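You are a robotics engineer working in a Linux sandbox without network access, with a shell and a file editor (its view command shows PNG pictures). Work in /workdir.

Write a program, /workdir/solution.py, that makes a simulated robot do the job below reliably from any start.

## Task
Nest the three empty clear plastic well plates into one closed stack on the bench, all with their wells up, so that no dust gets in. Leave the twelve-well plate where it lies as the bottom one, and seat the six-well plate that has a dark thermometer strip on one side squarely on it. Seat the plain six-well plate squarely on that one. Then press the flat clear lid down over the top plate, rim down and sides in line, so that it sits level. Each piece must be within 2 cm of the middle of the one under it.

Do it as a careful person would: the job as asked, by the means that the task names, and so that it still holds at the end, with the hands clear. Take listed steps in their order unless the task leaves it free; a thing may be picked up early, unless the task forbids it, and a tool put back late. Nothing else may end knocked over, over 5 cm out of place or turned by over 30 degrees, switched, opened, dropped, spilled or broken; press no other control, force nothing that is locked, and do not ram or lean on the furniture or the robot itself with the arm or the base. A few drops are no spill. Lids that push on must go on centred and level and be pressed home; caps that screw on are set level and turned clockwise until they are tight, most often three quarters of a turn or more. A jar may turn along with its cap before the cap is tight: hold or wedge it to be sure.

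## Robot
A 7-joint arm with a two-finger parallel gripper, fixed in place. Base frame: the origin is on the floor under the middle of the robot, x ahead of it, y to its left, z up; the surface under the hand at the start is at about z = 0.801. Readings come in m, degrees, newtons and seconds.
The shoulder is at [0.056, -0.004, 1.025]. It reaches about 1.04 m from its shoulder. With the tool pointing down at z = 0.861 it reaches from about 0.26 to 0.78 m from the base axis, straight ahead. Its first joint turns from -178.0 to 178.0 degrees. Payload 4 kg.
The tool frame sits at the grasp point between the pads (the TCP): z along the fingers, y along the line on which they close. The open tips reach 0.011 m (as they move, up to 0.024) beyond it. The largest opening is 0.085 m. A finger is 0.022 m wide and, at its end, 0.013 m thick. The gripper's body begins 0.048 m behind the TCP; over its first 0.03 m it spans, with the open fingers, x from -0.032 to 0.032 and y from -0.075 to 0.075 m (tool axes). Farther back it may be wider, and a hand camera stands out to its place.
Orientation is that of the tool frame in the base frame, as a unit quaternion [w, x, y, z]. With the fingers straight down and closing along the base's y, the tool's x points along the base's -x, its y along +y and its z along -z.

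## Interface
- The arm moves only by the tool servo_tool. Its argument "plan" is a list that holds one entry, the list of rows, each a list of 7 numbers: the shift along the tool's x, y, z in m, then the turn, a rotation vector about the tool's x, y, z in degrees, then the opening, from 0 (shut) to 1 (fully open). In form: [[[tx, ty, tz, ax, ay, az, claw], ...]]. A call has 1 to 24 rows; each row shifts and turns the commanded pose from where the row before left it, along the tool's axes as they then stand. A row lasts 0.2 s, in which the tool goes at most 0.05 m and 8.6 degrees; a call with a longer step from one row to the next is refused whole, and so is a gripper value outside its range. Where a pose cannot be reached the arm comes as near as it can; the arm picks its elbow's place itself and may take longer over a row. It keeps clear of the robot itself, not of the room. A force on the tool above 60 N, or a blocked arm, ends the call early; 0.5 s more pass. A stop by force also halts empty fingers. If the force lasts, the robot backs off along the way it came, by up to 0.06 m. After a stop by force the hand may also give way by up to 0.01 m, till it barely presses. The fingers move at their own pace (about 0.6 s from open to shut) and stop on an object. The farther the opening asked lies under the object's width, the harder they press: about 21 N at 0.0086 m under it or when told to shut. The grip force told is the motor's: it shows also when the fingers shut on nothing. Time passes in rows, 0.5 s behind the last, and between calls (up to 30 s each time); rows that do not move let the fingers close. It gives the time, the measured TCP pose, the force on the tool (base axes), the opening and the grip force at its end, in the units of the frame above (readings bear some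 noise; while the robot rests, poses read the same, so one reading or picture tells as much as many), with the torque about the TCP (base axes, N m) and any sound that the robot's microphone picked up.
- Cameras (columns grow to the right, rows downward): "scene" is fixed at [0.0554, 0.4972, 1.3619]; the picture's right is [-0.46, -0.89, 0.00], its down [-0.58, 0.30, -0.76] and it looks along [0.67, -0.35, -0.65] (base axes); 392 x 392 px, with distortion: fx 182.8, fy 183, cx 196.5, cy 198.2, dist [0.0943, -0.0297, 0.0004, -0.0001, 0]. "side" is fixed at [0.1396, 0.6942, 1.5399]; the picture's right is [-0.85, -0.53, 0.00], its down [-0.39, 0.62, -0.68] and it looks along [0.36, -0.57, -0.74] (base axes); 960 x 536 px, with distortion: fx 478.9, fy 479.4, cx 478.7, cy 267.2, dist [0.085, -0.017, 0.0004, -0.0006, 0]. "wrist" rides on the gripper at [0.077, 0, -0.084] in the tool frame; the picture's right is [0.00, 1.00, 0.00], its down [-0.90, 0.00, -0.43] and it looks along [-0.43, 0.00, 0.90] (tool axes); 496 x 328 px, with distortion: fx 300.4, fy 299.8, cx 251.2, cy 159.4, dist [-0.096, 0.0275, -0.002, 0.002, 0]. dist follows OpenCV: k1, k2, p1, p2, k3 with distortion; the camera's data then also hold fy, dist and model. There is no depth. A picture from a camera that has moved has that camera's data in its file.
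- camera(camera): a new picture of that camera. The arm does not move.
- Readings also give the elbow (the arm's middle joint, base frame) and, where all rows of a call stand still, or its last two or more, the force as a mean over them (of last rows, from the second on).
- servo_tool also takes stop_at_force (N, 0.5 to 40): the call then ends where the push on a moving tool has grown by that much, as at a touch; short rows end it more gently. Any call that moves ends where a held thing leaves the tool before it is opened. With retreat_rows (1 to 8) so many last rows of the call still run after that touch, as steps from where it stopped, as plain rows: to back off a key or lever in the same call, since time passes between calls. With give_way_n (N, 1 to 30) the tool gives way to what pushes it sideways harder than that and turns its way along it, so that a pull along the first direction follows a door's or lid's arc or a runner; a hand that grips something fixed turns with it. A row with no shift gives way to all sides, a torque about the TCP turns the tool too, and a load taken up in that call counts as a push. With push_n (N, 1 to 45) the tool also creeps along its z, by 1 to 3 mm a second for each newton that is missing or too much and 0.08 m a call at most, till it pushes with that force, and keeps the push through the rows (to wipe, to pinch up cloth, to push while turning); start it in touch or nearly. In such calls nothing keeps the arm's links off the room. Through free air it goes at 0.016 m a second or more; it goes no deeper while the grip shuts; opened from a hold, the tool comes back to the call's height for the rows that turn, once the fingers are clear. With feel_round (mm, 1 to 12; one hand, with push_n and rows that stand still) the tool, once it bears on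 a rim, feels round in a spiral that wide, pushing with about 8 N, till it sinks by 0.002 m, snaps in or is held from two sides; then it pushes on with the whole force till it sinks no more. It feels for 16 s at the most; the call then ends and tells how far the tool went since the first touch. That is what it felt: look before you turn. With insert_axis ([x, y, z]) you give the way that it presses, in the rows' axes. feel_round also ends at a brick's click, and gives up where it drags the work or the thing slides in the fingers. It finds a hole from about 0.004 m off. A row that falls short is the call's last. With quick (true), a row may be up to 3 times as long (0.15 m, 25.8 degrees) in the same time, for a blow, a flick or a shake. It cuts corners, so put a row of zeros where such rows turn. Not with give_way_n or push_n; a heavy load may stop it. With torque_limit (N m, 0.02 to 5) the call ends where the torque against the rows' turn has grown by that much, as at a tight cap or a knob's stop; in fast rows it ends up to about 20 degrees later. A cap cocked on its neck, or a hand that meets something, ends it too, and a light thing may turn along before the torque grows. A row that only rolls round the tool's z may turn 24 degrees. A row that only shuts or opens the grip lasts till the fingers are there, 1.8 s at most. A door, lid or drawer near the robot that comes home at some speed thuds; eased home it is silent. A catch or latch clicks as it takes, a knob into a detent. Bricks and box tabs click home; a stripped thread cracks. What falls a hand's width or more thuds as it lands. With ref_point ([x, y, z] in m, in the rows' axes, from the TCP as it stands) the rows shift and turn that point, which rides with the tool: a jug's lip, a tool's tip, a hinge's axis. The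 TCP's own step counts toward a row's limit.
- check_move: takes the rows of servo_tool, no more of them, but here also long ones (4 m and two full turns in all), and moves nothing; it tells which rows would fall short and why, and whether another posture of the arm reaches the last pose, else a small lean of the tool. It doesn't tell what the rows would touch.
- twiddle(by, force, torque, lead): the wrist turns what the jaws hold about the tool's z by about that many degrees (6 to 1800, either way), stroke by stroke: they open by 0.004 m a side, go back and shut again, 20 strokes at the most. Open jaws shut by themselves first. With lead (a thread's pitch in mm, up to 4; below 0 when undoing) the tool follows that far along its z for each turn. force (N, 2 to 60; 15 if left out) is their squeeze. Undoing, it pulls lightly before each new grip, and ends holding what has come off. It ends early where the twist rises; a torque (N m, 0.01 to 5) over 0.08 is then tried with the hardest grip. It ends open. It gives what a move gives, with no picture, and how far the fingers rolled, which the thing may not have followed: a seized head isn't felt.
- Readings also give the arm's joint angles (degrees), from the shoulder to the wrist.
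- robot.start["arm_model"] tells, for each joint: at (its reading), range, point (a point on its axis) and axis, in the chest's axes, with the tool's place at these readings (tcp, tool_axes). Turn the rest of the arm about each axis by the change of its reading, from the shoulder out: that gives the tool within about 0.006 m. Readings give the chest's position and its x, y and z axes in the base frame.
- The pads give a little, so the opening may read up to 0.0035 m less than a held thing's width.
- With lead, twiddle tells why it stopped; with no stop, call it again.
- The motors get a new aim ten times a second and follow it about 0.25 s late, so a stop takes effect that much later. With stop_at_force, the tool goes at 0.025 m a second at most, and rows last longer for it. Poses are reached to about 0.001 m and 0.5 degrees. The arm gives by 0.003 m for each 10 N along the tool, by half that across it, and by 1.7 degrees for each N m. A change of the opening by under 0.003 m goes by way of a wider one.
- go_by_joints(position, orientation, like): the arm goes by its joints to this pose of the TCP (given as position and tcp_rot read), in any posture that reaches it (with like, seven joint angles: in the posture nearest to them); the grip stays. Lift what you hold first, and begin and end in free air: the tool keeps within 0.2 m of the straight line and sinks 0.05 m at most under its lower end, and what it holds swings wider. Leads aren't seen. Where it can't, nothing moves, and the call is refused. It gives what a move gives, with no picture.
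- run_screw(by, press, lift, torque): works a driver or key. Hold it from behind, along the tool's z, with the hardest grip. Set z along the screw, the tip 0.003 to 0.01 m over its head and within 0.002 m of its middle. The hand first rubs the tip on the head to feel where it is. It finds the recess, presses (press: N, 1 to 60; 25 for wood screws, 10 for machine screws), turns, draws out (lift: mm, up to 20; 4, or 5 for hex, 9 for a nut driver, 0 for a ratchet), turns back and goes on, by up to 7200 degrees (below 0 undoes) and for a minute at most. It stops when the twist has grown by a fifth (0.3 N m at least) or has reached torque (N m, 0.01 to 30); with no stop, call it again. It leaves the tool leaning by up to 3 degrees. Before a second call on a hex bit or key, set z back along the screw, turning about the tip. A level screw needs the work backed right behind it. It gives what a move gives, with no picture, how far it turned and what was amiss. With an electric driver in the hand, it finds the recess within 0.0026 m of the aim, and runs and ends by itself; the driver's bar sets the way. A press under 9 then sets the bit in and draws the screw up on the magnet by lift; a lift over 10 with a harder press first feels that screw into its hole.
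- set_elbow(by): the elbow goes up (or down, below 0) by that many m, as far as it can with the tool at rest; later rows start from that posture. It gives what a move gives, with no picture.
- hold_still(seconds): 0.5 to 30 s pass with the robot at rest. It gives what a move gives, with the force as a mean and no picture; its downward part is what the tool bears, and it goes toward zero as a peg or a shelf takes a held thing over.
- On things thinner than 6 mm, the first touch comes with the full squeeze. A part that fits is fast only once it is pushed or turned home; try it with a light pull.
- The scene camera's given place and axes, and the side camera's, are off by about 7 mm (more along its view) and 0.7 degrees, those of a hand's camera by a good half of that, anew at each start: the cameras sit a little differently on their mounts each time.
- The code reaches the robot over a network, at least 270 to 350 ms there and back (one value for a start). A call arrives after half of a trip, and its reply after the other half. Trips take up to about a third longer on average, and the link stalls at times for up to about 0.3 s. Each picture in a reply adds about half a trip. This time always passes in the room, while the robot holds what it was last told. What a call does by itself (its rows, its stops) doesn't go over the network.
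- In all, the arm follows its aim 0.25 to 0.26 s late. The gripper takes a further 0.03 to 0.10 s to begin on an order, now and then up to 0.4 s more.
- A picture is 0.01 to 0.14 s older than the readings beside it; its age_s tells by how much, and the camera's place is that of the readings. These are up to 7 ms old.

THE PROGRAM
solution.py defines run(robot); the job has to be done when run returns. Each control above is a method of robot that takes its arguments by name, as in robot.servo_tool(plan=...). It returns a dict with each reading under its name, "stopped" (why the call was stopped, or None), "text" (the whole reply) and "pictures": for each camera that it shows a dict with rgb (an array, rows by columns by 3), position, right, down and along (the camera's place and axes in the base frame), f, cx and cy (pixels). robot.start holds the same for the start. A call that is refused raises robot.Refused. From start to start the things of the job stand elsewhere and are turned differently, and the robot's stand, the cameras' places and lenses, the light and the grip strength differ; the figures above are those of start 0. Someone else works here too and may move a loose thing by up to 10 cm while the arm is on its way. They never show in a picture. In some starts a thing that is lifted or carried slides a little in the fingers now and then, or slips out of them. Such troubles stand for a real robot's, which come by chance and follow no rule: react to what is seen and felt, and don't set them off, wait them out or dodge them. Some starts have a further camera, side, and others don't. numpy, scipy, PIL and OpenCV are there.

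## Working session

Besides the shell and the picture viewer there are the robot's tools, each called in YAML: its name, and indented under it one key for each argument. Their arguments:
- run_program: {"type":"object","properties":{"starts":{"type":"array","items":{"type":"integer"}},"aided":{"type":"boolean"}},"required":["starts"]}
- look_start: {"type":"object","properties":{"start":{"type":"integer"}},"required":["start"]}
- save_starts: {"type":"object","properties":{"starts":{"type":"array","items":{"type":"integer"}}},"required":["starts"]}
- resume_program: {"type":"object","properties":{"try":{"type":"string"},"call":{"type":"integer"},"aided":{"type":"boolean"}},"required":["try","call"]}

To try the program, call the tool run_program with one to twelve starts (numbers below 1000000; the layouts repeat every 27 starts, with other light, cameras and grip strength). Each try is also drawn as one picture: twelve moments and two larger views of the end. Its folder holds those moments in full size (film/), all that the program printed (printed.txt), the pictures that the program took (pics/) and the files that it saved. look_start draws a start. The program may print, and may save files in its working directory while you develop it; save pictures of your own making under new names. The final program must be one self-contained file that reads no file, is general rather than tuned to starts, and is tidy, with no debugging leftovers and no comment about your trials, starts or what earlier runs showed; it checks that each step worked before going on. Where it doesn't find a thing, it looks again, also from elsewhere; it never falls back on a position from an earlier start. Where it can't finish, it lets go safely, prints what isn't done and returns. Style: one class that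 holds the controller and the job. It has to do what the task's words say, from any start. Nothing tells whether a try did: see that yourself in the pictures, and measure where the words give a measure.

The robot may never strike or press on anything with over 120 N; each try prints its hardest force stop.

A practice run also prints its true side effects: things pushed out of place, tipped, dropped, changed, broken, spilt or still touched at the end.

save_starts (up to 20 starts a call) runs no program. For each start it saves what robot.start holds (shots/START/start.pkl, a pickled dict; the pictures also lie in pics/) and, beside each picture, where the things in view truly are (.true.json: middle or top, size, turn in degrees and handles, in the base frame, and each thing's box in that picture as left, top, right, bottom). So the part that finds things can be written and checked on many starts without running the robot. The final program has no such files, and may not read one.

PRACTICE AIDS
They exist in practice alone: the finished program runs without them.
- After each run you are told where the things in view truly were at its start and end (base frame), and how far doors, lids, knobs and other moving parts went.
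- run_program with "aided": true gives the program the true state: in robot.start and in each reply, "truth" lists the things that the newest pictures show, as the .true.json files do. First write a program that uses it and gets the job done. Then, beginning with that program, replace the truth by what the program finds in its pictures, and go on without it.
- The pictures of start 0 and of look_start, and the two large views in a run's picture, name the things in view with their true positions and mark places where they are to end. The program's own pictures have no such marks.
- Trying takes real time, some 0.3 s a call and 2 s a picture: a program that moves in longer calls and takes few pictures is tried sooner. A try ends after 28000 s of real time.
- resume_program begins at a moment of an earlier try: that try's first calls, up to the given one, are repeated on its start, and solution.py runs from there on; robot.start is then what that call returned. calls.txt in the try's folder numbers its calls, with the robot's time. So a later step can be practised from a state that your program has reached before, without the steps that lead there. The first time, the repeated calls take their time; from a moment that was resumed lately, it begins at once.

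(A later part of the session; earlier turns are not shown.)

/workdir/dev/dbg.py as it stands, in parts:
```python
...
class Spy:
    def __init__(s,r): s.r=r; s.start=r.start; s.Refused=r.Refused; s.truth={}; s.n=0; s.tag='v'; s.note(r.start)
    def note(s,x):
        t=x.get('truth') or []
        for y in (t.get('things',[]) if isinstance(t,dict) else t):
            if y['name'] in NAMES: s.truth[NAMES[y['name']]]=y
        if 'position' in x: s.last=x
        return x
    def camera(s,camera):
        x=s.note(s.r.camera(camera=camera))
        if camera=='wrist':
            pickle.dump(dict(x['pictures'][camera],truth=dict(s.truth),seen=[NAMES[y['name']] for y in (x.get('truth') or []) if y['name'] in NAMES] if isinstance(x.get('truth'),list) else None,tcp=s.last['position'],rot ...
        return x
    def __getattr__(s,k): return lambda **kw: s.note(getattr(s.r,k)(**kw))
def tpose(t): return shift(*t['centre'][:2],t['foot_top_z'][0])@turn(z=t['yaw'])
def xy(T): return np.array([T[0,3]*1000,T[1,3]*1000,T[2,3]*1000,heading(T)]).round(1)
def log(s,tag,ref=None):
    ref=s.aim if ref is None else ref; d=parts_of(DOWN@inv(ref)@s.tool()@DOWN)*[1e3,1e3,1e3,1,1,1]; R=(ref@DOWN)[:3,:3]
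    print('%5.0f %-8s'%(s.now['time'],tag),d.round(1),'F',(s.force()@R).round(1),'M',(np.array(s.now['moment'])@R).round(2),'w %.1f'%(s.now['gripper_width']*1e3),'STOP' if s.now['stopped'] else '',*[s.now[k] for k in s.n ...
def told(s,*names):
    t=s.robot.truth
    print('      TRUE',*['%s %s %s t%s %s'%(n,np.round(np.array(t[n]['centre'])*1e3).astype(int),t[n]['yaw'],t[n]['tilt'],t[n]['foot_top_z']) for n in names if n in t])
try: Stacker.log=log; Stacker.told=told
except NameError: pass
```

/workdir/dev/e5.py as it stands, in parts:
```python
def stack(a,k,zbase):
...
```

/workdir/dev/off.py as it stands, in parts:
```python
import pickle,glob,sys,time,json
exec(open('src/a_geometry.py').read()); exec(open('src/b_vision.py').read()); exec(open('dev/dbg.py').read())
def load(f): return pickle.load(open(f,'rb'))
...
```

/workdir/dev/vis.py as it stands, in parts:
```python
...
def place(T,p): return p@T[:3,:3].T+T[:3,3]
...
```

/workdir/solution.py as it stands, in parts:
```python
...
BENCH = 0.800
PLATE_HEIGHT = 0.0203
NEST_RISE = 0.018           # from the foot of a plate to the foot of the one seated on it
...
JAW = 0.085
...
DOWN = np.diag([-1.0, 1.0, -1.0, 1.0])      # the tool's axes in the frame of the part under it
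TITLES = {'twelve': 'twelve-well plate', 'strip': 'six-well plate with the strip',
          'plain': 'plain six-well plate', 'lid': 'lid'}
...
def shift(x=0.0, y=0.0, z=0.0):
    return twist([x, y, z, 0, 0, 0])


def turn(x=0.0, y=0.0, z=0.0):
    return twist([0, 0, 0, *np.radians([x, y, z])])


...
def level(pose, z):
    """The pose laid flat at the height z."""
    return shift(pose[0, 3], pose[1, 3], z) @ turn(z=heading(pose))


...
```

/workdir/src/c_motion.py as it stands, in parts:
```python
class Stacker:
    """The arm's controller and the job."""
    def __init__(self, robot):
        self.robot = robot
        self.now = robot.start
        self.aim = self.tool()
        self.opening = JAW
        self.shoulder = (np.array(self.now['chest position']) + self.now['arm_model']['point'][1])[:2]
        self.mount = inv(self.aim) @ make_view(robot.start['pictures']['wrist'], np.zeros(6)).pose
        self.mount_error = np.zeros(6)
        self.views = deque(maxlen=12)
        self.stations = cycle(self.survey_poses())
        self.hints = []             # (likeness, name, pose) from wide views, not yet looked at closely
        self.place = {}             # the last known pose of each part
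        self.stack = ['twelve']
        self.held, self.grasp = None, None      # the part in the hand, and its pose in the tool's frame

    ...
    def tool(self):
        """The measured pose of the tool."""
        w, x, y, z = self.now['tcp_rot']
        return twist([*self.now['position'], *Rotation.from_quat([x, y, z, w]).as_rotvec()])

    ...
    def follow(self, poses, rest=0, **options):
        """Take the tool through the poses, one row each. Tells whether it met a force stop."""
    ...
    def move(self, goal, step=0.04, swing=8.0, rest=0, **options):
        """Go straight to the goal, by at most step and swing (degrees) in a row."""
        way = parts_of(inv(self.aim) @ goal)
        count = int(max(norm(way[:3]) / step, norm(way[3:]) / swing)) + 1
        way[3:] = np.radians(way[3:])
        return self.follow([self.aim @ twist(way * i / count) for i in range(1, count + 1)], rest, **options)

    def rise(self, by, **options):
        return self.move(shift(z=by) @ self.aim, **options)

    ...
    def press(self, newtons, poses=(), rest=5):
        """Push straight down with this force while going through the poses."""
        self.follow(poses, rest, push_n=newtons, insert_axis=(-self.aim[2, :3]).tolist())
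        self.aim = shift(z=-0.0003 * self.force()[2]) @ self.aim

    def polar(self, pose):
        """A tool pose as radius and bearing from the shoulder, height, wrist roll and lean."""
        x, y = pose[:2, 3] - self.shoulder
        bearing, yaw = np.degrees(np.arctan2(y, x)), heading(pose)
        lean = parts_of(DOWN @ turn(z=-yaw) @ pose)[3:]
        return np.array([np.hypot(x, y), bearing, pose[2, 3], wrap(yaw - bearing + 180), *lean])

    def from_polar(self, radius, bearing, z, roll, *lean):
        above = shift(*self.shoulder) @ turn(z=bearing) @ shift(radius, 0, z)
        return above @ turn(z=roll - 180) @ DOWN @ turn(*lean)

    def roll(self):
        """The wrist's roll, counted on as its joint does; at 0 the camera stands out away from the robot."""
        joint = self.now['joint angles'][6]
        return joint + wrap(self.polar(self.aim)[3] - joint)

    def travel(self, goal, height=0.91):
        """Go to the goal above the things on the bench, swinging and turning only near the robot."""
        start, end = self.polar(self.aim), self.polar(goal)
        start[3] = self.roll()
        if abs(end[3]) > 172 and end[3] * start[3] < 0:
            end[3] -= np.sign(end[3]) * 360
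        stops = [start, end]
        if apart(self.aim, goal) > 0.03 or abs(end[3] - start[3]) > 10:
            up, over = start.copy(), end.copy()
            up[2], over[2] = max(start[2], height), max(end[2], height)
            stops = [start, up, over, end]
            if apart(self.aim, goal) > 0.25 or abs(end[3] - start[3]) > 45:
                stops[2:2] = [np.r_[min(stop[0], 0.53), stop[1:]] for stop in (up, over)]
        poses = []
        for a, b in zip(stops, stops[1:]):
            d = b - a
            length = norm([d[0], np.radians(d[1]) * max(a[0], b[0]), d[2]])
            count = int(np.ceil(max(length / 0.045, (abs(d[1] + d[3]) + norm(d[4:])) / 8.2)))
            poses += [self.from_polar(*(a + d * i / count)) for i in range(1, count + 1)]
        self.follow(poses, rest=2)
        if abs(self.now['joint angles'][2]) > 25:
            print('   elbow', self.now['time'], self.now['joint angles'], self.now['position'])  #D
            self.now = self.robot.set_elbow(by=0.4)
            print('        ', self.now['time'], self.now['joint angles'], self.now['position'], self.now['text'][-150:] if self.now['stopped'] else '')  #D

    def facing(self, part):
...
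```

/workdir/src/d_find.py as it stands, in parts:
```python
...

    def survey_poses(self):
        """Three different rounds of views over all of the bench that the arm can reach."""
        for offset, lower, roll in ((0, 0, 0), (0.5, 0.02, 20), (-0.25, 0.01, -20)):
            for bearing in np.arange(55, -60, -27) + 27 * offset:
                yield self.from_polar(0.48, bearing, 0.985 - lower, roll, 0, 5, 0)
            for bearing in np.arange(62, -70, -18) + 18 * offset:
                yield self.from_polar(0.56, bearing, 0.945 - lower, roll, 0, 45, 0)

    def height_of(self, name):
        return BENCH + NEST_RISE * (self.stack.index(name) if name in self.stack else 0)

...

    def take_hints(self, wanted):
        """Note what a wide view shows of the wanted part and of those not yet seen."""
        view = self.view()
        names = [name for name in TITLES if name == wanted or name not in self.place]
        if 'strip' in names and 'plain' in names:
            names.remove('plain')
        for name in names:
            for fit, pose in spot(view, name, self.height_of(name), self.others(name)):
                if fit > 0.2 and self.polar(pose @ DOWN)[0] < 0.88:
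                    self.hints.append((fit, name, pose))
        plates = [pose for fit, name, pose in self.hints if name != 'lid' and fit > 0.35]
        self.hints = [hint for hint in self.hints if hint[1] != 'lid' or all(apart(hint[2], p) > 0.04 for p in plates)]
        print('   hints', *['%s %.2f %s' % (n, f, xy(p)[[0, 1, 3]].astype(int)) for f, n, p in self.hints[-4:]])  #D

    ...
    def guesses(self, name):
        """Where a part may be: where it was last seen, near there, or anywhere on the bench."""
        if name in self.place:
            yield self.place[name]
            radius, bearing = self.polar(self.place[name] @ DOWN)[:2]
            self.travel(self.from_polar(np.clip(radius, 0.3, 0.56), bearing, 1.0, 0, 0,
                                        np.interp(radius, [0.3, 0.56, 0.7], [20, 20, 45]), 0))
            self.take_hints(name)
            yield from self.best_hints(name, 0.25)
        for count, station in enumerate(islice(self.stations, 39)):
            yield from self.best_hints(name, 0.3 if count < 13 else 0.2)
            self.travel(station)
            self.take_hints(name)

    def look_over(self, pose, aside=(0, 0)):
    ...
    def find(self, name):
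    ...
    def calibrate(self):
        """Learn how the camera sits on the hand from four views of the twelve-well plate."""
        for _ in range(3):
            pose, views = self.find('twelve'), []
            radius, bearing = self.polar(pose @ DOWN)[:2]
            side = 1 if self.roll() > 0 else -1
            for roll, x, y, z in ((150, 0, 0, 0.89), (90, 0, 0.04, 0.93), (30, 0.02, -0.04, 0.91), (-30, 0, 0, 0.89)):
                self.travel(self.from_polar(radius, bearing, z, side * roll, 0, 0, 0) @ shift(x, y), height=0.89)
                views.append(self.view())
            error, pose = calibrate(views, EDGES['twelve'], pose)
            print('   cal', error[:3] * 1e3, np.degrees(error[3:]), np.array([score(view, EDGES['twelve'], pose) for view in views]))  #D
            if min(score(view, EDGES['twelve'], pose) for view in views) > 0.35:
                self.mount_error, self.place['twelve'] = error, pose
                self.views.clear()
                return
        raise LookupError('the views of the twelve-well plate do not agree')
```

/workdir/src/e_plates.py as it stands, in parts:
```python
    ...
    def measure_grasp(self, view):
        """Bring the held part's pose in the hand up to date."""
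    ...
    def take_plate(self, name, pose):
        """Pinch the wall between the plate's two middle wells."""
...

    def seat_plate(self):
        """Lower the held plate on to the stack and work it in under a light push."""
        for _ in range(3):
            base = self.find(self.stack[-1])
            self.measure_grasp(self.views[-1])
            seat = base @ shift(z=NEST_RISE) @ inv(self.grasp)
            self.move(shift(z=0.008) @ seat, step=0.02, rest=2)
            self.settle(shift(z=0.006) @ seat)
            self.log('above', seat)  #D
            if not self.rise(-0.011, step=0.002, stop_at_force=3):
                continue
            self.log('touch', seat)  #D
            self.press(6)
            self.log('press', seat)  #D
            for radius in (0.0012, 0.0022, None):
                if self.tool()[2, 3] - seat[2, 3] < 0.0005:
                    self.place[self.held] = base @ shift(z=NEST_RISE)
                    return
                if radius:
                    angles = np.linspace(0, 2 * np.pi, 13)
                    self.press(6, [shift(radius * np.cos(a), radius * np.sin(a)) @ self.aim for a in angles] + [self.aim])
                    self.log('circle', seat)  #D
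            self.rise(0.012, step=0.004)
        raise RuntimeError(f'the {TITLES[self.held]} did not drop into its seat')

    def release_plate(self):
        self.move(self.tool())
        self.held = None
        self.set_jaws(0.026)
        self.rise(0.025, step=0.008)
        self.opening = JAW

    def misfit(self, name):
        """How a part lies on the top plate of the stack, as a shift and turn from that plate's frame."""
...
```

View /workdir/runs/018_start0/film.png

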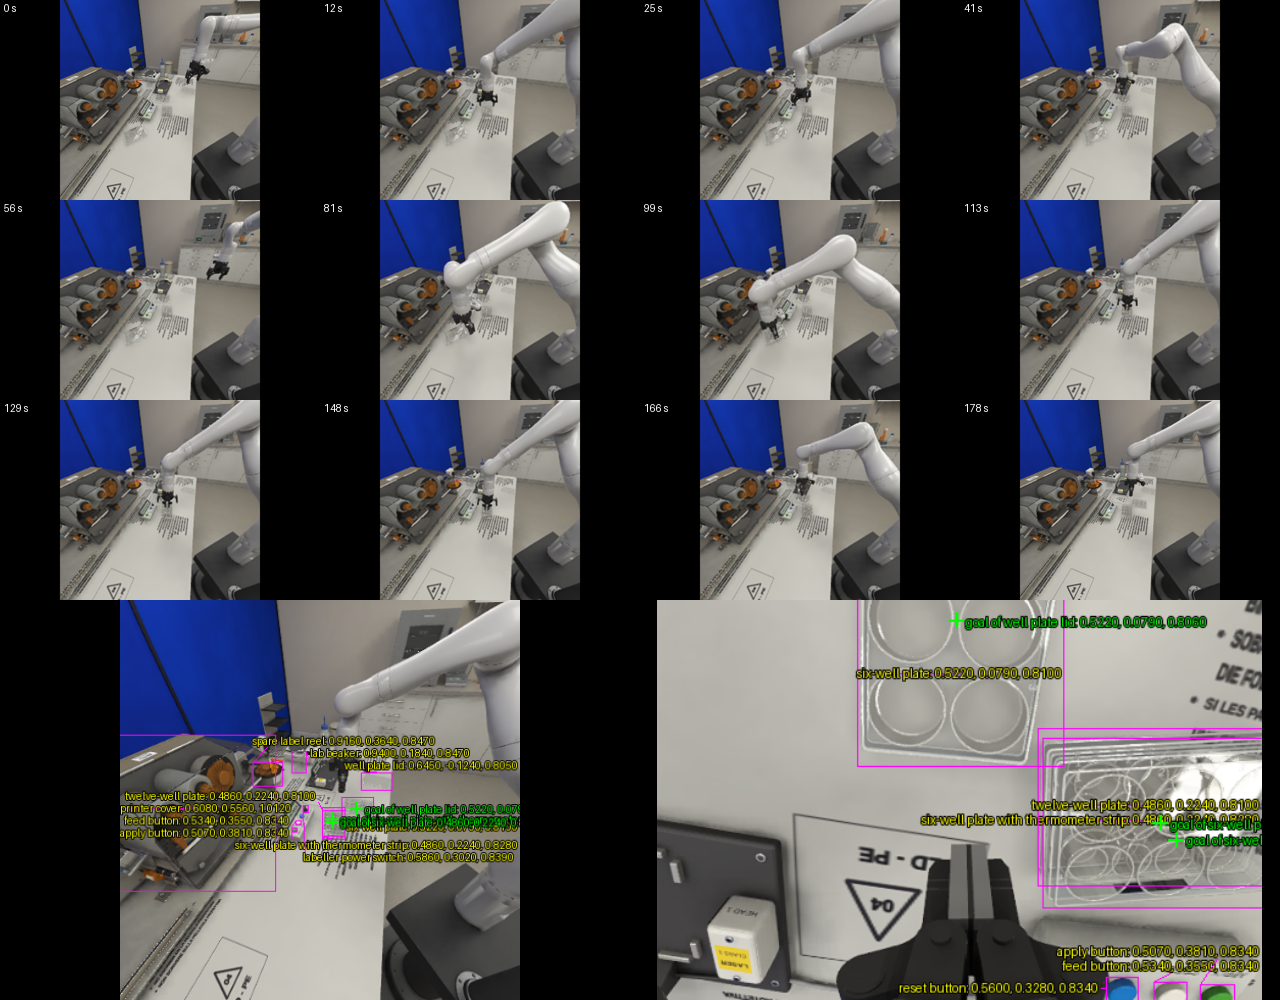

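```bash
cd /workdir; ls runs; for f in e1 e2 e3 e4 e5 e6 e7 e8; do echo "## $f"; grep -v '^\s*$' dev/$f.py | cut -c1-170 | head -32; done | head -220
```

```text
003_start12
004_start12
005_start12
006_start12
007_start12
008_start12
009_start12
010_start12
011_start12
012_start12
013_start12
014_start12
015_start18
016_start14
016_start2
016_start20
017_start0
017_start1
018_start0
## e1
def run(robot):
    a=Arm(robot); print(robot.start['truth'])
    for k in ['12','6','L','T']:
        t=a.truth[k]; c=np.array(t['centre']); az=np.degrees(np.arctan2(c[1],c[0]))
        yaw=(t['yaw']-az+45)%90-45+az
        for dist,y,pitch in [(0.25,yaw,25),(0.17,yaw,25),(0.16,yaw,0),(0.18,yaw,-25)]:
            p,R=view_pose(c,dist,y,pitch)
            if dist==0.25: a.move([a.p[0],a.p[1],1.0])
            r=a.move(p,R); a.show(k); print(a.p)
            if k=='12' and dist==0.25: print(r['text'],r.keys(),r['pictures'].keys())
            a.pic()
## e2
def run(robot):
    a=Arm(robot)
    for k in ['12','L','6','T']:
        t=a.truth[k]; c=np.array(t['centre']); az=np.degrees(np.arctan2(c[1],c[0]))
        yaw=(t['yaw']-az+60)%90-60+az
        for dy,dist,pitch in [(0,0.17,25),(0,0.17,0),(0,0.19,-20),(-90,0.17,0),(-90,0.19,-20),(-180,0.17,0)]:
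            if k=='T' and dy==-180: continue
            p,R=view_pose(c,dist,yaw+dy,pitch)
            r=a.goto(p,yaw+dy,pitch,z=0.95); a.move(a.p,hold=2); a.show(k); print('   ',*[x.round(4) for x in a.err()])
            a.pic(name=k)
    t=a.truth['L']; c=np.array(t['centre']); yaw=t['yaw']; ex=Rz(yaw)[:,0]; ey=Rz(yaw)[:,1]
    def probe(tag,p,yaw,z0,z1):
        a.goto([*p[:2],z0+0.02],yaw,z=0.93); a.move([*p[:2],z0],hold=2); a.show(tag+' above')
        r=a.move([*p[:2],z1],step=0.001,stop_at_force=2.0); a.show(tag)
        r=robot.hold_still(seconds=0.5); a.note(r); a.show(tag+' still')
        a.move([*p[:2],z0+0.03])
    a.goto([*c[:2],0.95],yaw); a.grip(0,4)
    probe('table',c-ex*0.11+ey*0.05,yaw,0.835,0.815)
    probe('lid mid',c,yaw,0.845,0.825)
    probe('lid ridge',c+ex*0.048,yaw,0.845,0.825)
    probe('lid edge',c+ex*0.0725,yaw,0.845,0.825)
    t=a.truth['6']; c=np.array(t['centre']); yaw=t['yaw']; ex=Rz(yaw)[:,0]; ey=Rz(yaw)[:,1]
    probe('plate mid',c,yaw,0.852,0.83)
    probe('well',c+ey*0.01956,yaw,0.852,0.83)
## e3
def run(robot):
    a=Arm(robot)
    c=np.array([0.4756,-0.0082]); yaw=27.58; R=down(yaw); ex=Rz(yaw)[:,0]; ey=Rz(yaw)[:,1]
    a.goto([*c,0.84],yaw,z=0.95); a.show('arrive')
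    for i in range(2): a.note(robot.hold_still(seconds=2)); a.show('wait')
    a.fine([*c,0.84],R,8,verbose=True); a.pic(name='L')
    a.move(a.p+[0,0,-0.016],step=0.004); a.fine([*c,0.824],R,8,verbose=True); a.pic(name='L')
    for i in range(3):
        a.move(a.p+[0,0,-0.008],step=0.001,stop_at_force=5); a.show('down')
    a.pic(name='L')
    for f in (10,20,35):
        a.note(robot.servo_tool(plan=[[[0,0,0,0,0,0,1]]*8],push_n=f)); a.sync(); a.show('push')
    a.pic(name='L')
    a.move(a.p+[0,0,0.002]); a.grip(0.8); a.show('grip')
    a.move(a.p+[0,0,0.04],step=0.01); a.show('lift'); a.pic(name='L'); print(a.truth['L'])
## e4
def run(robot):
    a=X(robot)
    a.look('L'); a.grip(0.6); a.move(a.p+[0,0,-0.03]); a.grip(0.975)
    c,yaw=a.look('L'); R=down(yaw)
    a.move([*c,0.828],R,hold=2); a.loc('above'); a.move([*c,0.812],step=0.001,stop_at_force=3); a.loc('touch')
    a.push(3); a.loc('push')
    for w in (0.93,0.89,0.85):
        a.grip(w); a.loc('grip %.2f'%w)
    a.move(a.p+[0,0,0.015],step=0.005); a.loc('lift'); a.tr('L')
    a.move(a.p+[0,0,-0.0135],step=0.005); a.grip(1); a.loc('open'); a.move(a.p+[0,0,0.03],step=0.005); a.tr('L')
    c,yaw=a.look('L'); R=down(yaw)
    a.move([*c,0.826],R,hold=2); a.loc('above'); a.move([*c,0.812],step=0.001,stop_at_force=3); a.loc('touch')
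    for f in (5,10,15,20,25,30):
        a.push(f); a.loc('push %d'%f)
        if a.last['position'][2]<0.814: break
    a.move(a.p+[0,0,0.006],step=0.002,hold=2); a.loc('up'); a.tr('L')
    a.move(a.p+[0,0,0.01],step=0.002,hold=2); a.loc('up'); a.tr('L')
    a.note(robot.hold_still(seconds=10)); a.loc('wait'); a.tr('L')
    a.grip(0.8); a.loc('grip'); a.grip(1); a.loc('open'); a.tr('L')
    a.note(robot.hold_still(seconds=10)); a.loc('wait'); a.tr('L')
## e5
def stack(a,k,zbase):
    c12,y12=a.look('12' if k=='T' else 'T',h=0.875+zbase); T12=a.T
    c,yaw=a.look(k); R=down(yaw); E=EDGES['six']
    a.grip(0.026/0.085); a.move([*c,0.852],R,hold=2); a.loc('above'); a.move([*c,0.831],step=0.004,stop_at_force=4); a.loc('in')
    for w in (0.18,0.0): a.grip(w); a.loc('grip')
    tool=T4(a.last['position'],q2R(a.last['tcp_rot'])); H=np.linalg.inv(tool)@a.T
    a.move(a.p+[0,0,0.07],step=0.02); a.loc('up'); V=a.tr(k)
    tool=T4(a.last['position'],q2R(a.last['tcp_rot'])); print('mount',(np.linalg.inv(tool)@V['T'])[:3,3]*1000,Rot.from_matrix((np.linalg.inv(tool)@V['T'])[:3,:3].T@MOUNT[
    T=locate([V],a.cal,E,tool@H,0.004,0.04); T=refine([V],a.cal,E,T,range(6)); H=np.linalg.inv(tool)@T
    print('in hand',H[:3,3]*1000,Rot.from_matrix(DOWN@H[:3,:3]).as_rotvec(degrees=True),score(V,a.cal,E,T))
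    a.T=T12; G=T12.copy(); G[2,3]+=0.0203; goal=G@np.linalg.inv(H); p,R=goal[:3,3],goal[:3,:3]
    a.goto(p+[0,0,0.03],y12,z=0.92); a.move(p+[0,0,0.003],R,step=0.01,hold=2); print('goal',(p-T12[:3,3])@T12[:3,:3]*1000); a.settle(p+[0,0,0.002],R); a.tr(k)
    a.move(a.p+[0,0,-0.014],step=0.001,stop_at_force=4); a.loc('touch'); a.tr(k)
    a.push(8); a.loc('push'); a.tr(k)
    a.move(a.p+[0,0,0.002])
    for d in ([1,0],[-1,0],[0,1],[0,-1]):
        p0=a.p.copy(); a.move(p0+T12[:3,:2]@d*0.002,step=0.001,hold=2); a.loc('side'); a.move(p0,step=0.001); 
        if k=='T': break
    a.grip(0.026/0.085); a.loc('open'); a.move(a.p+[0,0,0.05],step=0.01); a.grip(1); a.tr(k); print(a.truth['12'])
def run(robot):
    a=X(robot)
    stack(a,'T',0); stack(a,'6',0.018)
## e6
def run(robot):
    a=X(robot)
    def still(tag,t=2): a.note(robot.hold_still(seconds=t)); a.loc(tag); print('      ',a.last['mean force'])
    c,yaw=a.hover('L',0.821,1); still('zero',4)
    a.move(a.p+[0,0,-0.005],step=0.002,hold=3)
    for i in range(12):
        a.move(a.p+[0,0,-0.001],hold=3); a.loc('down')
        if a.last['position'][2]<0.8152: break
    a.move(np.array(a.last['position'])+[0,0,0.005],step=0.002,hold=2); a.loc('up'); a.tr('L'); still('hang',4)
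    a.move(a.p+[0,0,-0.003],hold=3)
    for i in range(7):
        a.move(a.p+[0,0,-0.001],hold=4); a.loc('down')
## e7
def run(robot):
    a=X(robot); E=EDGES['lid']
    for o in (0,1,2,3,4):
        c,yaw=a.hover('L',0.8225,1,dx=-(0.064+0.011-o/1000),tol=0.0003); T=a.T
        a.move(a.p+[0,0,-0.009],step=0.001,stop_at_force=1.5); a.loc('o=%d down'%o)
        if not a.last['stopped']:
            for w in (0.96,0.9): a.grip(w); a.loc('  grip')
            V=a.view(); print('  lid now',(np.linalg.inv(T)@locate([V],a.cal,E,T))[:3,3]*1000)
            a.grip(1)
        a.move(a.p+[0,0,0.03])
    c,yaw=a.look('L'); T=a.T; ex=T[:3,0]; ey=T[:3,1]; dg=(ex+ey)/2**.5
    corner=T[:3,3]-ex*0.064-ey*0.043; p=corner+dg*0.008; p[2]=0.845
    a.goto(p,yaw+45-180 if yaw+45>50 else yaw+45,z=0.88); a.grip(0.6); p[2]=0.824; a.move(p,step=0.004,stop_at_force=2); a.loc('corner')
    for w in (0.5,0.42,0.34,0.2): a.grip(w); a.loc('  grip')
    a.move(a.p+[0,0,0.01],step=0.003); a.loc('up'); a.tr('L')
## e8
def run(robot):
    a=X(robot); E=EDGES['lid']
    a.truth['6']={'centre':[0.297,0.418,0.828],'yaw':15.0,'foot_top_z':[0.818,0.838]}
    a.truth['L']={'centre':[0.476,-0.008,0.805],'yaw':28.0,'foot_top_z':[0.8,0.81]}
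    cp,yp=a.look('6',h=0.895); Tp=a.T.copy()
    a.goto([0.45,0.0,0.97],28); a.view()
    c,yaw=a.hover('L',0.821,1)
    a.move(a.p+[0,0,-0.005],step=0.002,hold=3)
    for i in range(12):
        a.move(a.p+[0,0,-0.001],hold=3); a.loc('down')
        if a.last['position'][2]<0.8152: break
    tool=T4(a.last['position'],q2R(a.last['tcp_rot'])); H=np.linalg.inv(tool)@a.T
    a.move(np.array(a.last['position'])+[0,0,0.07],step=0.02,hold=2); a.loc('up'); V=a.tr('L')
    tool=a.tool(V)
    T=locate([V],a.cal,E,tool@H,0.004,0.04); T=refine([V],a.cal,E,T,range(6)); H=np.linalg.inv(tool)@T
    print('in hand',H[:3,3]*1000,Rot.from_matrix(DOWN@H[:3,:3]).as_rotvec(degrees=True),score(V,a.cal,E,T))
    a.T=Tp; G=Tp.copy(); G[2,3]+=0.0203; goal=G@np.linalg.inv(H); p,R=goal[:3,3],goal[:3,:3]
    a.goto(p+[0,0,0.02],yp,z=0.90); a.move(p+[0,0,0.003],R,step=0.01,hold=2); print('goal',(p-Tp[:3,3])@Tp[:3,:3]*1000); a.settle(p+[0,0,0.002],R); a.tr('L')
    pickle.dump((Tp,H),open('state.pkl','wb')); print(repr(Tp.tolist()),repr(H.tolist()))
    a.move(a.p+[0,0,-0.014],step=0.001,stop_at_force=3); a.loc('touch'); a.tr('L')
    a.push(5); a.loc('push'); a.tr('L'); print(a.truth['6'])
```

```bash
cd /workdir; python - <<'E'
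p='src/d_find.py'; s=open(p).read()
a=s.index('    def survey_poses'); b=s.index('    def height_of')
s=s[:a]+'''    def survey_spots(self):
        """Three different rounds over all of the bench that the arm can reach, as radius, bearing and height."""
        for offset, farther, lower in ((0, 0, 0), (0.5, 0.05, 0.03), (-0.25, -0.05, 0.02)):
            for bearing in np.arange(55, -60, -27) + 27 * offset:
                yield 0.39 + farther, bearing, 1.03 - lower
            for bearing in np.arange(-64, 70, 18) + 18 * offset:
                yield 0.64 + farther, bearing, 0.965 - lower

    def wide_view(self, radius, bearing, z):
        """Look at a spot on the bench from above and from the robot's side."""
        near = np.clip(radius - 0.02, 0.33, 0.59)
        lean = 20 - np.degrees(np.arctan2(radius - near + 0.075, z + 0.08 - BENCH))
        self.travel(self.from_polar(near, bearing, z, np.copysign(168, self.roll()), 0, lean, 0))
        return self.view()

'''+s[b:]
s=s.replace('''    def take_hints(self, wanted):
        """Note what a wide view shows of the wanted part and of those not yet seen."""
        view = self.view()
''','''    def take_hints(self, view, wanted):
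        """Note what a wide view shows of the wanted part and of those not yet seen."""
''')
s=s.replace('''            radius, bearing = self.polar(self.place[name] @ DOWN)[:2]
            self.travel(self.from_polar(np.clip(radius, 0.3, 0.56), bearing, 1.0, 0, 0,
                                        np.interp(radius, [0.3, 0.56, 0.7], [20, 20, 45]), 0))
            self.take_hints(name)
''','''            self.take_hints(self.wide_view(*self.polar(self.place[name] @ DOWN)[:2], 1.0), name)
''')
s=s.replace('''            self.travel(station)
            self.take_hints(name)
''','''            self.take_hints(self.wide_view(*station), name)
''')
s=s.replace('''((150, 0, 0, 0.89), (90, 0, 0.04, 0.93), (30, 0.02, -0.04, 0.91), (-30, 0, 0, 0.89))''','''((-15, 0, 0, 0.89), (45, 0.02, -0.04, 0.91), (105, 0, 0.04, 0.93), (165, 0, 0, 0.89))''')
open(p,'w').write(s)
p='src/c_motion.py'; s=open(p).read()
s=s.replace('survey_poses','survey_spots').replace("['joint angles'][2]) > 25","['joint angles'][2]) > 40")
s=s.replace('''            print('   elbow', self.now['time'], self.now['joint angles'], self.now['position'])  #D
''','').replace('''            print('        ', self.now['time'], self.now['joint angles'], self.now['position'], self.now['text'][-150:] if self.now['stopped'] else '')  #D
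''','''            print('   elbow', self.now['time'], self.now['joint angles'])  #D
''')
open(p,'w').write(s)
p='src/e_plates.py'; s=open(p).read()
a=s.index('    def seat_plate'); b=s.index('    def release_plate')
s=s[:a]+'''    def seat_plate(self):
        """Hook one corner of the held plate's skirt over the stack, draw it snug and lay the plate flat."""
        for _ in range(3):
            base = self.find(self.stack[-1])
            self.measure_grasp(self.views[-1])
            corner = shift(0.062, 0.041, PLATE_HEIGHT - NEST_RISE)

            def tipped(slant, aside, z=0.0):
                plate = base @ shift(aside, aside, NEST_RISE + z) @ corner @ turn(-2.5 * slant, 1.7 * slant) @ inv(corner)
                return plate @ inv(self.grasp)

            self.move(tipped(1, 0.002, 0.008), step=0.02)
            self.log('above', tipped(1, 0.002))  #D
            if not self.move(tipped(1, 0.002), step=0.003, rest=1, stop_at_force=4):
                self.log('hooked', tipped(1, 0.002))  #D
                self.follow([tipped(1, aside) for aside in np.linspace(0.002, -0.001, 5)]
                            + [tipped(1 - t, -0.001 - 0.0015 * t) for t in np.linspace(0, 1, 8)])
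                self.log('flat', tipped(0, 0))  #D
                self.press(6)
                self.log('press', tipped(0, 0))  #D
                if self.tool()[2, 3] - tipped(0, 0)[2, 3] < 0.0006:
                    self.move(tipped(0, 0), step=0.001)
                    self.place[self.held] = base @ shift(z=NEST_RISE)
                    return
            self.rise(0.012, step=0.004)
        raise RuntimeError(f'the {TITLES[self.held]} did not drop into its seat')

'''+s[b:]
open(p,'w').write(s)
p='dev/dbg.py'; s=open(p).read()
s=s.replace("def __getattr__(s,k): return lambda **kw: s.note(getattr(s.r,k)(**kw))","def __getattr__(s,k):\n        def f(**kw):\n            s.calls+=1; return s.note(getattr(s.r,k)(**kw))\n        return f")
s=s.replace("s.truth={}; s.n=0;","s.truth={}; s.n=0; s.calls=0;").replace("        x=s.note(s.r.camera(camera=camera))","        x=s.note(s.r.camera(camera=camera)); s.calls+=1")
s=s.replace("try: Stacker.log=log; Stacker.told=told","""def snap(s,tag):
    st=dict(call=s.robot.calls,mount=s.mount,mount_error=s.mount_error,place=s.place,stack=s.stack,held=s.held,grasp=s.grasp,aim=s.aim,opening=s.opening,shoulder=s.shoulder,hints=s.hints)
    pickle.dump(st,open('snap_%s.st'%tag,'wb')); print('SNAP',tag,s.robot.calls)
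def restore(robot):
    import base64
    st=pickle.loads(base64.b64decode(STATE)); r=Spy(robot); r.calls=st.pop('call'); s=Stacker.__new__(Stacker); s.__dict__.update(st)
    s.robot=r; s.now=r.hold_still(seconds=0.5); s.views=deque(maxlen=12); s.stations=cycle(s.survey_spots()); return s
try: Stacker.log=log; Stacker.told=told; Stacker.snap=snap""")
open(p,'w').write(s)
E
cat > dev/g2.py <<'E'
def run(robot):
    r=Spy(robot); s=Stacker(r)
    s.calibrate()
    for name in ('strip','plain'):
        for attempt in range(4):
            try:
                pose=s.find(name); s.take_plate(name,pose); s.snap(name+'held'); s.seat_plate(); s.release_plate(); s.misfit(name); s.stack.append(name); s.told(*s.stack); break
            except RuntimeError as e:
                print('ERR',s.now['time'],e,xy(s.tool()),s.now['gripper_width']); s.view(); s.told(name); s.place[name]=level(s.tool()@s.grasp,BENCH); s.held=None; s.opening=JAW; s.rise(0.03)
    s.snap('three')
    s.find('lid'); s.told('lid'); s.log('end'); s.snap('lid')
E
cat > dev/mk.sh <<'E'
#!/bin/bash
# mk.sh driver.py [snapshot]
cd /workdir; cat src/[a-h]_*.py dev/dbg.py > solution.py
[ -n "$2" ] && { echo "STATE='$(base64 -w0 $2)'" >> solution.py; python -c "import pickle;print('call',pickle.load(open('$2','rb'))['call'])"; }
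cat dev/$1 >> solution.py; python -m py_compile solution.py
E
chmod +x dev/mk.sh; dev/mk.sh g2.py
```

```text
(no output)
```

run_program:
  starts: [0,1]
  aided: true

```text
start 0: the program ran to its end; ended at 176 s after 91 calls; force stops 0; side effects: none; picture: runs/019_start0/film.png
truly, at the start (base frame, m): six-well plate with thermometer strip middle [0.417, 0.5, 0.81], turned 92.0 degrees; twelve-well plate middle [0.484, 0.226, 0.81], turned 149.0 degrees; six-well plate middle [0.656, 0.168, 0.81], turned 51.0 degrees; well plate lid middle [0.645, -0.124, 0.805], turned -145.0 degrees; labeller power switch middle [0.586, 0.302, 0.839], turned to 60.0 degrees (shut 0.0, open 60.0); reset button middle [0.56, 0.328, 0.834], slid to -0.0 (shut 0.0, open 0.004); feed button middle [0.534, 0.355, 0.834], slid to -0.0 (shut 0.0, open 0.004); read button middle [0.873, -0.049, 0.814], slid to -0.0 (shut 0.0, open 0.004); apply button middle [0.507, 0.381, 0.834], slid to -0.0 (shut 0.0, open 0.004)
truly, at the end (base frame, m): six-well plate with thermometer strip middle [0.485, 0.226, 0.828], turned 149.0 degrees; twelve-well plate middle [0.485, 0.226, 0.81], turned 149.0 degrees; six-well plate middle [0.485, 0.226, 0.846], turned 149.0 degrees; well plate lid middle [0.645, -0.124, 0.805], turned -145.0 degrees; read button middle [0.873, -0.049, 0.814], slid to -0.0 (shut 0.0, open 0.004); reagent reservoir middle [0.993, -0.117, 0.815], turned -49.0 degrees; shaker power switch middle [0.994, 0.1, 0.861], turned to -0.0 degrees (shut 0.0, open 60.0); lab beaker middle [0.94, 0.184, 0.847], turned -45.0 degrees; labeller power switch middle [0.586, 0.302, 0.839], turned to 60.0 degrees (shut 0.0, open 60.0); wash bottle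 middle [1.102, -0.063, 0.905], turned 155.0 degrees
truly, parts that move: labeller power switch turns from 0 (shut) to 60 (open) degrees: 60 at the start, 60 to 60 on the way, 60 at the end; reset button slides from 0 (shut) to 4 (open) mm: -0 at the start, -0 to -0 on the way, -0 at the end; feed button slides from 0 (shut) to 4 (open) mm: -0 at the start, -0 to -0 on the way, -0 at the end; read button slides from 0 (shut) to 4 (open) mm: -0 at the start, -0 to -0 on the way, -0 at the end; apply button slides from 0 (shut) to 4 (open) mm: -0 at the start, -0 to -0 on the way, -0 at the end; print head lever turns from 0 (shut) to 85 (open) degrees: -0 at the start, -0 to -0 on the way, -0 at the end; printer cover turns from 0 (shut) to 165 (open) degrees: -0 at the start, -0 to -0 on the way, -0 at the end; liner rewind knob turns from 0 (shut) to 360 (open) degrees: 0 at the start, 0 to 0 on the way, 0 at the end
t     [-3.7 -3.3  0.8  0.1  0.   0.1] F [-0.5  0.   1.5] M [-0.04  0.05 -0.04] w 12.0 
   72 press    [-3.7 -3.3  0.4 -0.   0.1  0.1] F [0.6 0.9 4.8] M [ 0.    0.07 -0.02] w 12.0 
   misfit 0.48 0.65 [ 0.11 -0.08 18.18 -0.02 -0.05 -0.03]
      TRUE twelve [485 226 810] 149.0 t0 [0.8, 0.82] strip [485 226 828] 149.0 t0 [0.818, 0.838]
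   elbow 87.2 [1.4, 12.5, 34.5, 97.7, -6.1, 74.7, -159.7]
   hints
   elbow 92.1 [-16.9, 14.0, 46.5, 98.1, -9.6, 75.1, -155.4]
   hints
   elbow 98.2 [-53.0, 38.1, 24.1, 70.2, -18.3, 68.4, -154.5]
   hints
   hints
   hints lid 0.39 [ 645 -124   35]
   hints lid 0.39 [ 645 -124   35] lid 0.55 [ 645 -124   35]
   hints lid 0.39 [ 645 -124   35] lid 0.55 [ 645 -124   35] plain 0.50 [656 168  51]
   inspect plain [('0.75', array([656.8, 168. , 800. ,  51.5]))]
  128 shut     [ 0.5 -1.5 -1.6  0.   0.1 -0. ] F [0.1 0.1 0.1] M [-0.01 -0.02 -0.02] w 12.4 
   grasp 0.73 [ -0.01  -0.29 -29.09   0.03  -0.22   0.09]
SNAP plainheld 64
ERR 132.0 the move was stopped: stopped in row 9: the held thing left the tool; the commanded pose is now the measured one [552.9 158.1 908.9  67.8] 0.0
      TRUE plain [630 160 810] 52.0 t0 [0.8, 0.82]
   inspect plain [('0.64', array([630.4, 160.1, 800. ,  52. ]))]
   inspect plain [('0.75', array([630.3, 159.8, 800. ,  52. ]))]
  146 shut     [-0.2 -1.4 -0.  -0.1  0.1  0.2] F [0.1 0.4 0.2] M [0.01 0.03 0.01] w 12.0 
   grasp 0.74 [  0.37  -0.24 -30.89   0.29  -0.19   0.06]
SNAP plainheld 77
   inspect strip [('0.47', array([485.9, 225.4, 818. , 149. ]))]
   grasp 0.61 [  0.43  -0.18 -30.85   0.29  -0.21   0.12]
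  156 above    [-2.1 -0.3  8.6 -0.1 -0.2 -0.2] F [ 0.8 -0.2 -1. ] M [-0.01  0.02 -0.01] w 12.0 
  157 hooked   [-1.3 -0.   0.6  0.1 -0.  -0.2] F [-0.1 -0.7  1.9] M [ 0.04 -0.15  0.01] w 12.0 
  161 flat     [-3.4 -3.1  0.6  0.2  0.2 -0.3] F [0.2 0.8 1.4] M [ 0.05  0.13 -0.04] w 12.0 
  162 press    [-3.4 -3.1  0.5  0.1  0.3 -0.2] F [0.5 1.2 4.7] M [ 0.05  0.13 -0.03] w 12.0 
   misfit 0.38 0.62 [-0.25  0.08 18.55  0.11 -0.09  0.03]
      TRUE twelve [485 226 810] 149.0 t0 [0.8, 0.82] strip [485 226 828] 149.0 t0 [0.818, 0.838] plain [485 226 846] 149.0 t0 [0.836, 0.857]
SNAP three 89
   inspect lid [('0.75', array([ 645.2, -124.6,  800. ,   35.2])), ('0.05', array([719.1, -25.1, 800. ,  52.3])), ('0.01', array([599.2,  54. , 800. ,  77.7]))]
      TRUE lid [ 645 -124  805] -145.0 t0 [0.8, 0.81]
  175 end      [ 1.8 -0.9 -2.9  0.2 -0.1  0.2] F [-0.  -0.1 -0.5] M [0.   0.02 0.01] w 85.3 
SNAP lid 91

start 1: the program ran to its end; ended at 158 s after 85 calls; force stops 0; side effects: none; picture: runs/019_start1/film.png
truly, at the start (base frame, m): six-well plate with thermometer strip middle [0.431, 0.394, 0.81], turned 161.0 degrees; twelve-well plate middle [0.204, 0.239, 0.81], turned 7.0 degrees; six-well plate middle [0.609, 0.132, 0.81], turned 122.0 degrees; well plate lid middle [0.479, -0.009, 0.805], turned -88.0 degrees
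truly, at the end (base frame, m): six-well plate with thermometer strip middle [0.204, 0.241, 0.828], turned -173.0 degrees; twelve-well plate middle [0.204, 0.241, 0.81], turned 7.0 degrees; six-well plate middle [0.204, 0.241, 0.846], turned -173.0 degrees; well plate lid middle [0.479, -0.009, 0.805], turned -88.0 degrees; labeller power switch middle [0.586, 0.231, 0.839], turned to 60.0 degrees (shut 0.0, open 60.0); reset button middle [0.56, 0.258, 0.834], slid to -0.0 (shut 0.0, open 0.004); feed button middle [0.533, 0.284, 0.834], slid to -0.0 (shut 0.0, open 0.004); apply button middle [0.507, 0.311, 0.834], slid to -0.0 (shut 0.0, open 0.004); read button middle [0.873, -0.12, 0.814], slid to -0.0 (shut 0.0, open 0.004)
truly, parts that move: apply button slides from 0 (shut) to 4 (open) mm: -0 at the start, -0 to -0 on the way, -0 at the end; feed button slides from 0 (shut) to 4 (open) mm: -0 at the start, -0 to -0 on the way, -0 at the end; reset button slides from 0 (shut) to 4 (open) mm: -0 at the start, -0 to -0 on the way, -0 at the end; print head lever turns from 0 (shut) to 85 (open) degrees: -0 at the start, -0 to -0 on the way, -0 at the end; labeller power switch turns from 0 (shut) to 60 (open) degrees: 60 at the start, 60 to 60 on the way, 60 at the end; printer cover turns from 0 (shut) to 165 (open) degrees: -0 at the start, -0 to -0 on the way, -0 at the end; ribbon take-up knob turns from 0 (shut) to 360 (open) degrees: 0 at the start, 0 to 0 on the way, 0 at the end; ribbon supply knob turns from 0 (shut) to 360 (open) degrees: 0 at the start, 0 to 0 on the way, 0 at the end
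nspect twelve [('0.57', array([202.5, 238.9, 800. ,   7. ]))]
   grasp 0.65 [ -0.93  -0.04 -38.09  -0.21  -0.38  -0.12]
   81 above    [-1.6 -0.2  6.9  0.2  0.1  0.1] F [-0.2  0.6 -0.5] M [-0.03 -0.02  0.01] w 12.2 
   83 hooked   [-0.8  0.1 -0.4  0.2 -0.   0.1] F [-0.4 -0.2 -0.3] M [ 0.05 -0.03  0.  ] w 12.2 
   86 flat     [-3.7 -2.1  0.4 -0.1  0.1  0. ] F [-0.9 -1.   0.5] M [-0.03 -0.01 -0.  ] w 12.2 
   88 press    [-3.4 -1.8 -0.  -0.2  0.1 -0.1] F [-0.9 -0.6  5. ] M [-0.14 -0.07 -0.01] w 12.2 
   misfit 0.60 0.78 [ 0.14  0.05 18.15 -0.09 -0.2  -0.01]
      TRUE twelve [204 239 810] 7.0 t0 [0.8, 0.82] strip [204 239 828] -173.0 t0 [0.818, 0.838]
   inspect plain [('0.68', array([608.6, 131.6, 800. , 121.9]))]
  108 shut     [-0.5  0.5 -2.2  0.1  0.1  0.4] F [-0.2  0.  -0.1] M [-0.04 -0.02  0.01] w 12.4 
   grasp 0.82 [ -0.47   0.06 -28.76  -0.03  -0.27  -0.06]
SNAP plainheld 57
ERR 112.5 the move was stopped: stopped in row 8: the held thing left the tool; the commanded pose is now the measured one [461.3 210.5 909.2 -37.9] 0.0004
      TRUE plain [549 131 810] 128.0 t0 [0.8, 0.82]
   inspect plain [('0.72', array([548.2, 129.9, 800. , 128.2]))]
   inspect plain [('0.70', array([548.1, 130.6, 800. , 128.3]))]
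  128 shut     [ 2.7 -1.7 -1.3 -0.1  0.2 -0.5] F [-0.3  0.1  0.2] M [-0.01 -0.    0.  ] w 12.6 
   grasp 0.80 [ -0.65   0.07 -29.65   0.07  -0.46  -0.06]
SNAP plainheld 70
   inspect strip [('0.59', array([202.9, 238.8, 818. ,   6.9]))]
   grasp 0.72 [ -1.07  -0.02 -34.92  -0.18   0.01  -0.14]
  137 above    [ 1.4 -1.9  7.7 -0.1  0.2 -0.3] F [-0.3 -1.  -0.6] M [-0.03 -0.02  0.01] w 12.0 
  138 hooked   [ 1.6 -2.7  1.   0.   0.2 -0.3] F [ 1.1  0.9 -0.4] M [0.02 0.01 0.01] w 12.0 
  142 flat     [-1.9 -4.9  0.8 -0.2  0.2 -0.3] F [-1.  -0.7  0.3] M [ 0.01 -0.04  0.06] w 12.0 
  144 press    [-1.7 -4.7  0.5 -0.2 -0.1 -0.3] F [-1.  -0.6  4.7] M [ 0.04 -0.19 -0.01] w 12.0 
   elbow 152.9 [21.0, 9.8, -42.1, 125.2, 8.4, 47.7, 118.7]
   misfit 0.49 0.75 [-0.23 -0.02 18.38 -0.09 -0.12 -0.04]
      TRUE twelve [204 241 810] 7.0 t0 [0.8, 0.82] strip [204 241 828] -173.0 t0 [0.818, 0.838] plain [204 241 846] -173.0 t0 [0.836, 0.857]
SNAP three 83
   inspect lid [('0.70', array([477.7,  -8.9, 800. ,  92.2])), ('0.02', array([ 525.6, -123.3,  800. ,  107.9])), ('0.01', array([646.6, -57.1, 800. , 128.6]))]
      TRUE lid [479  -9 805] -88.0 t0 [0.8, 0.81]
  158 end      [ 0.6  0.7 -4.4 -0.6  0.1  0. ] F [ 0.1 -0.  -0.5] M [ 0.02 -0.02 -0.01] w 84.8 
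SNAP lid 85
```

```bash
cd /workdir; ls runs/018_start0/film runs/019_start0/film | head -40; python - <<'E'
import json,glob
for f in glob.glob('shots/0/**/*.true.json',recursive=True)[:1]:
    t=json.load(open(f)); 
    for x in (t if isinstance(t,list) else t.get('things',t)):
        if 'plate' in str(x): print(x)
E
```

```text
runs/018_start0/film:
00_0s.png
01_12s.png
02_25s.png
03_41s.png
04_56s.png
05_81s.png
06_99s.png
07_113s.png
08_129s.png
09_148s.png
10_166s.png
11_178s.png

runs/019_start0/film:
00_0s.png
01_13s.png
02_26s.png
03_50s.png
04_62s.png
05_76s.png
06_91s.png
07_103s.png
08_120s.png
09_144s.png
10_163s.png
11_176s.png
{'name': 'six-well plate with thermometer strip', 'centre': [0.417, 0.5, 0.81], 'size': [0.128, 0.086, 0.02], 'yaw': 92.0, 'tilt': 0, 'foot_top_z': [0.8, 0.82]}
{'name': 'twelve-well plate', 'centre': [0.484, 0.226, 0.81], 'size': [0.128, 0.085, 0.02], 'yaw': 149.0, 'tilt': 0, 'foot_top_z': [0.8, 0.82], 'box': [407, -8, 520, 153]}
{'name': 'six-well plate', 'centre': [0.656, 0.168, 0.81], 'size': [0.128, 0.085, 0.02], 'yaw': 51.0, 'tilt': 0, 'foot_top_z': [0.8, 0.82], 'box': [335, 168, 458, 259]}
{'name': 'well plate lid', 'centre': [0.645, -0.124, 0.805], 'size': [0.128, 0.086, 0.01], 'yaw': -145.0, 'tilt': 0, 'foot_top_z': [0.8, 0.81], 'box': [91, 159, 215, 267]}
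```

View /workdir/runs/019_start0/film.png

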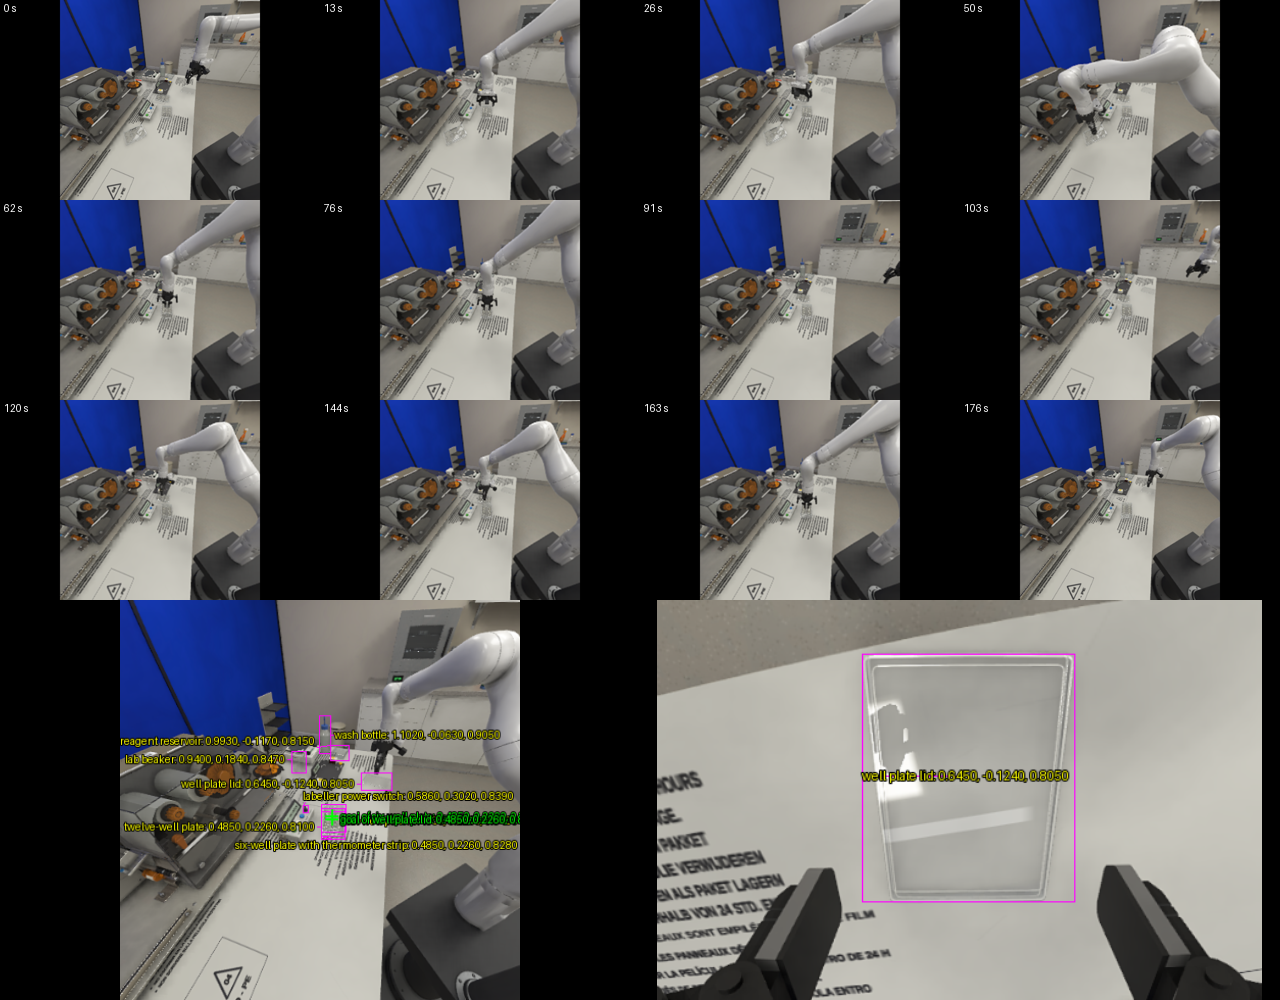

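```bash
cd /workdir; python - <<'E'
from PIL import Image
a=Image.open('start0/pics/000_side.png'); print(a.size)
b=Image.open('runs/018_start0/film.png').crop((760,600,1262,800)).resize((1004,400),Image.LANCZOS)
c=Image.new('RGB',(1004,400+a.size[1])); c.paste(b,(0,0)); c.paste(a,(0,400)); c.save('v/a.png')
E
```

```text
(960, 536)
```

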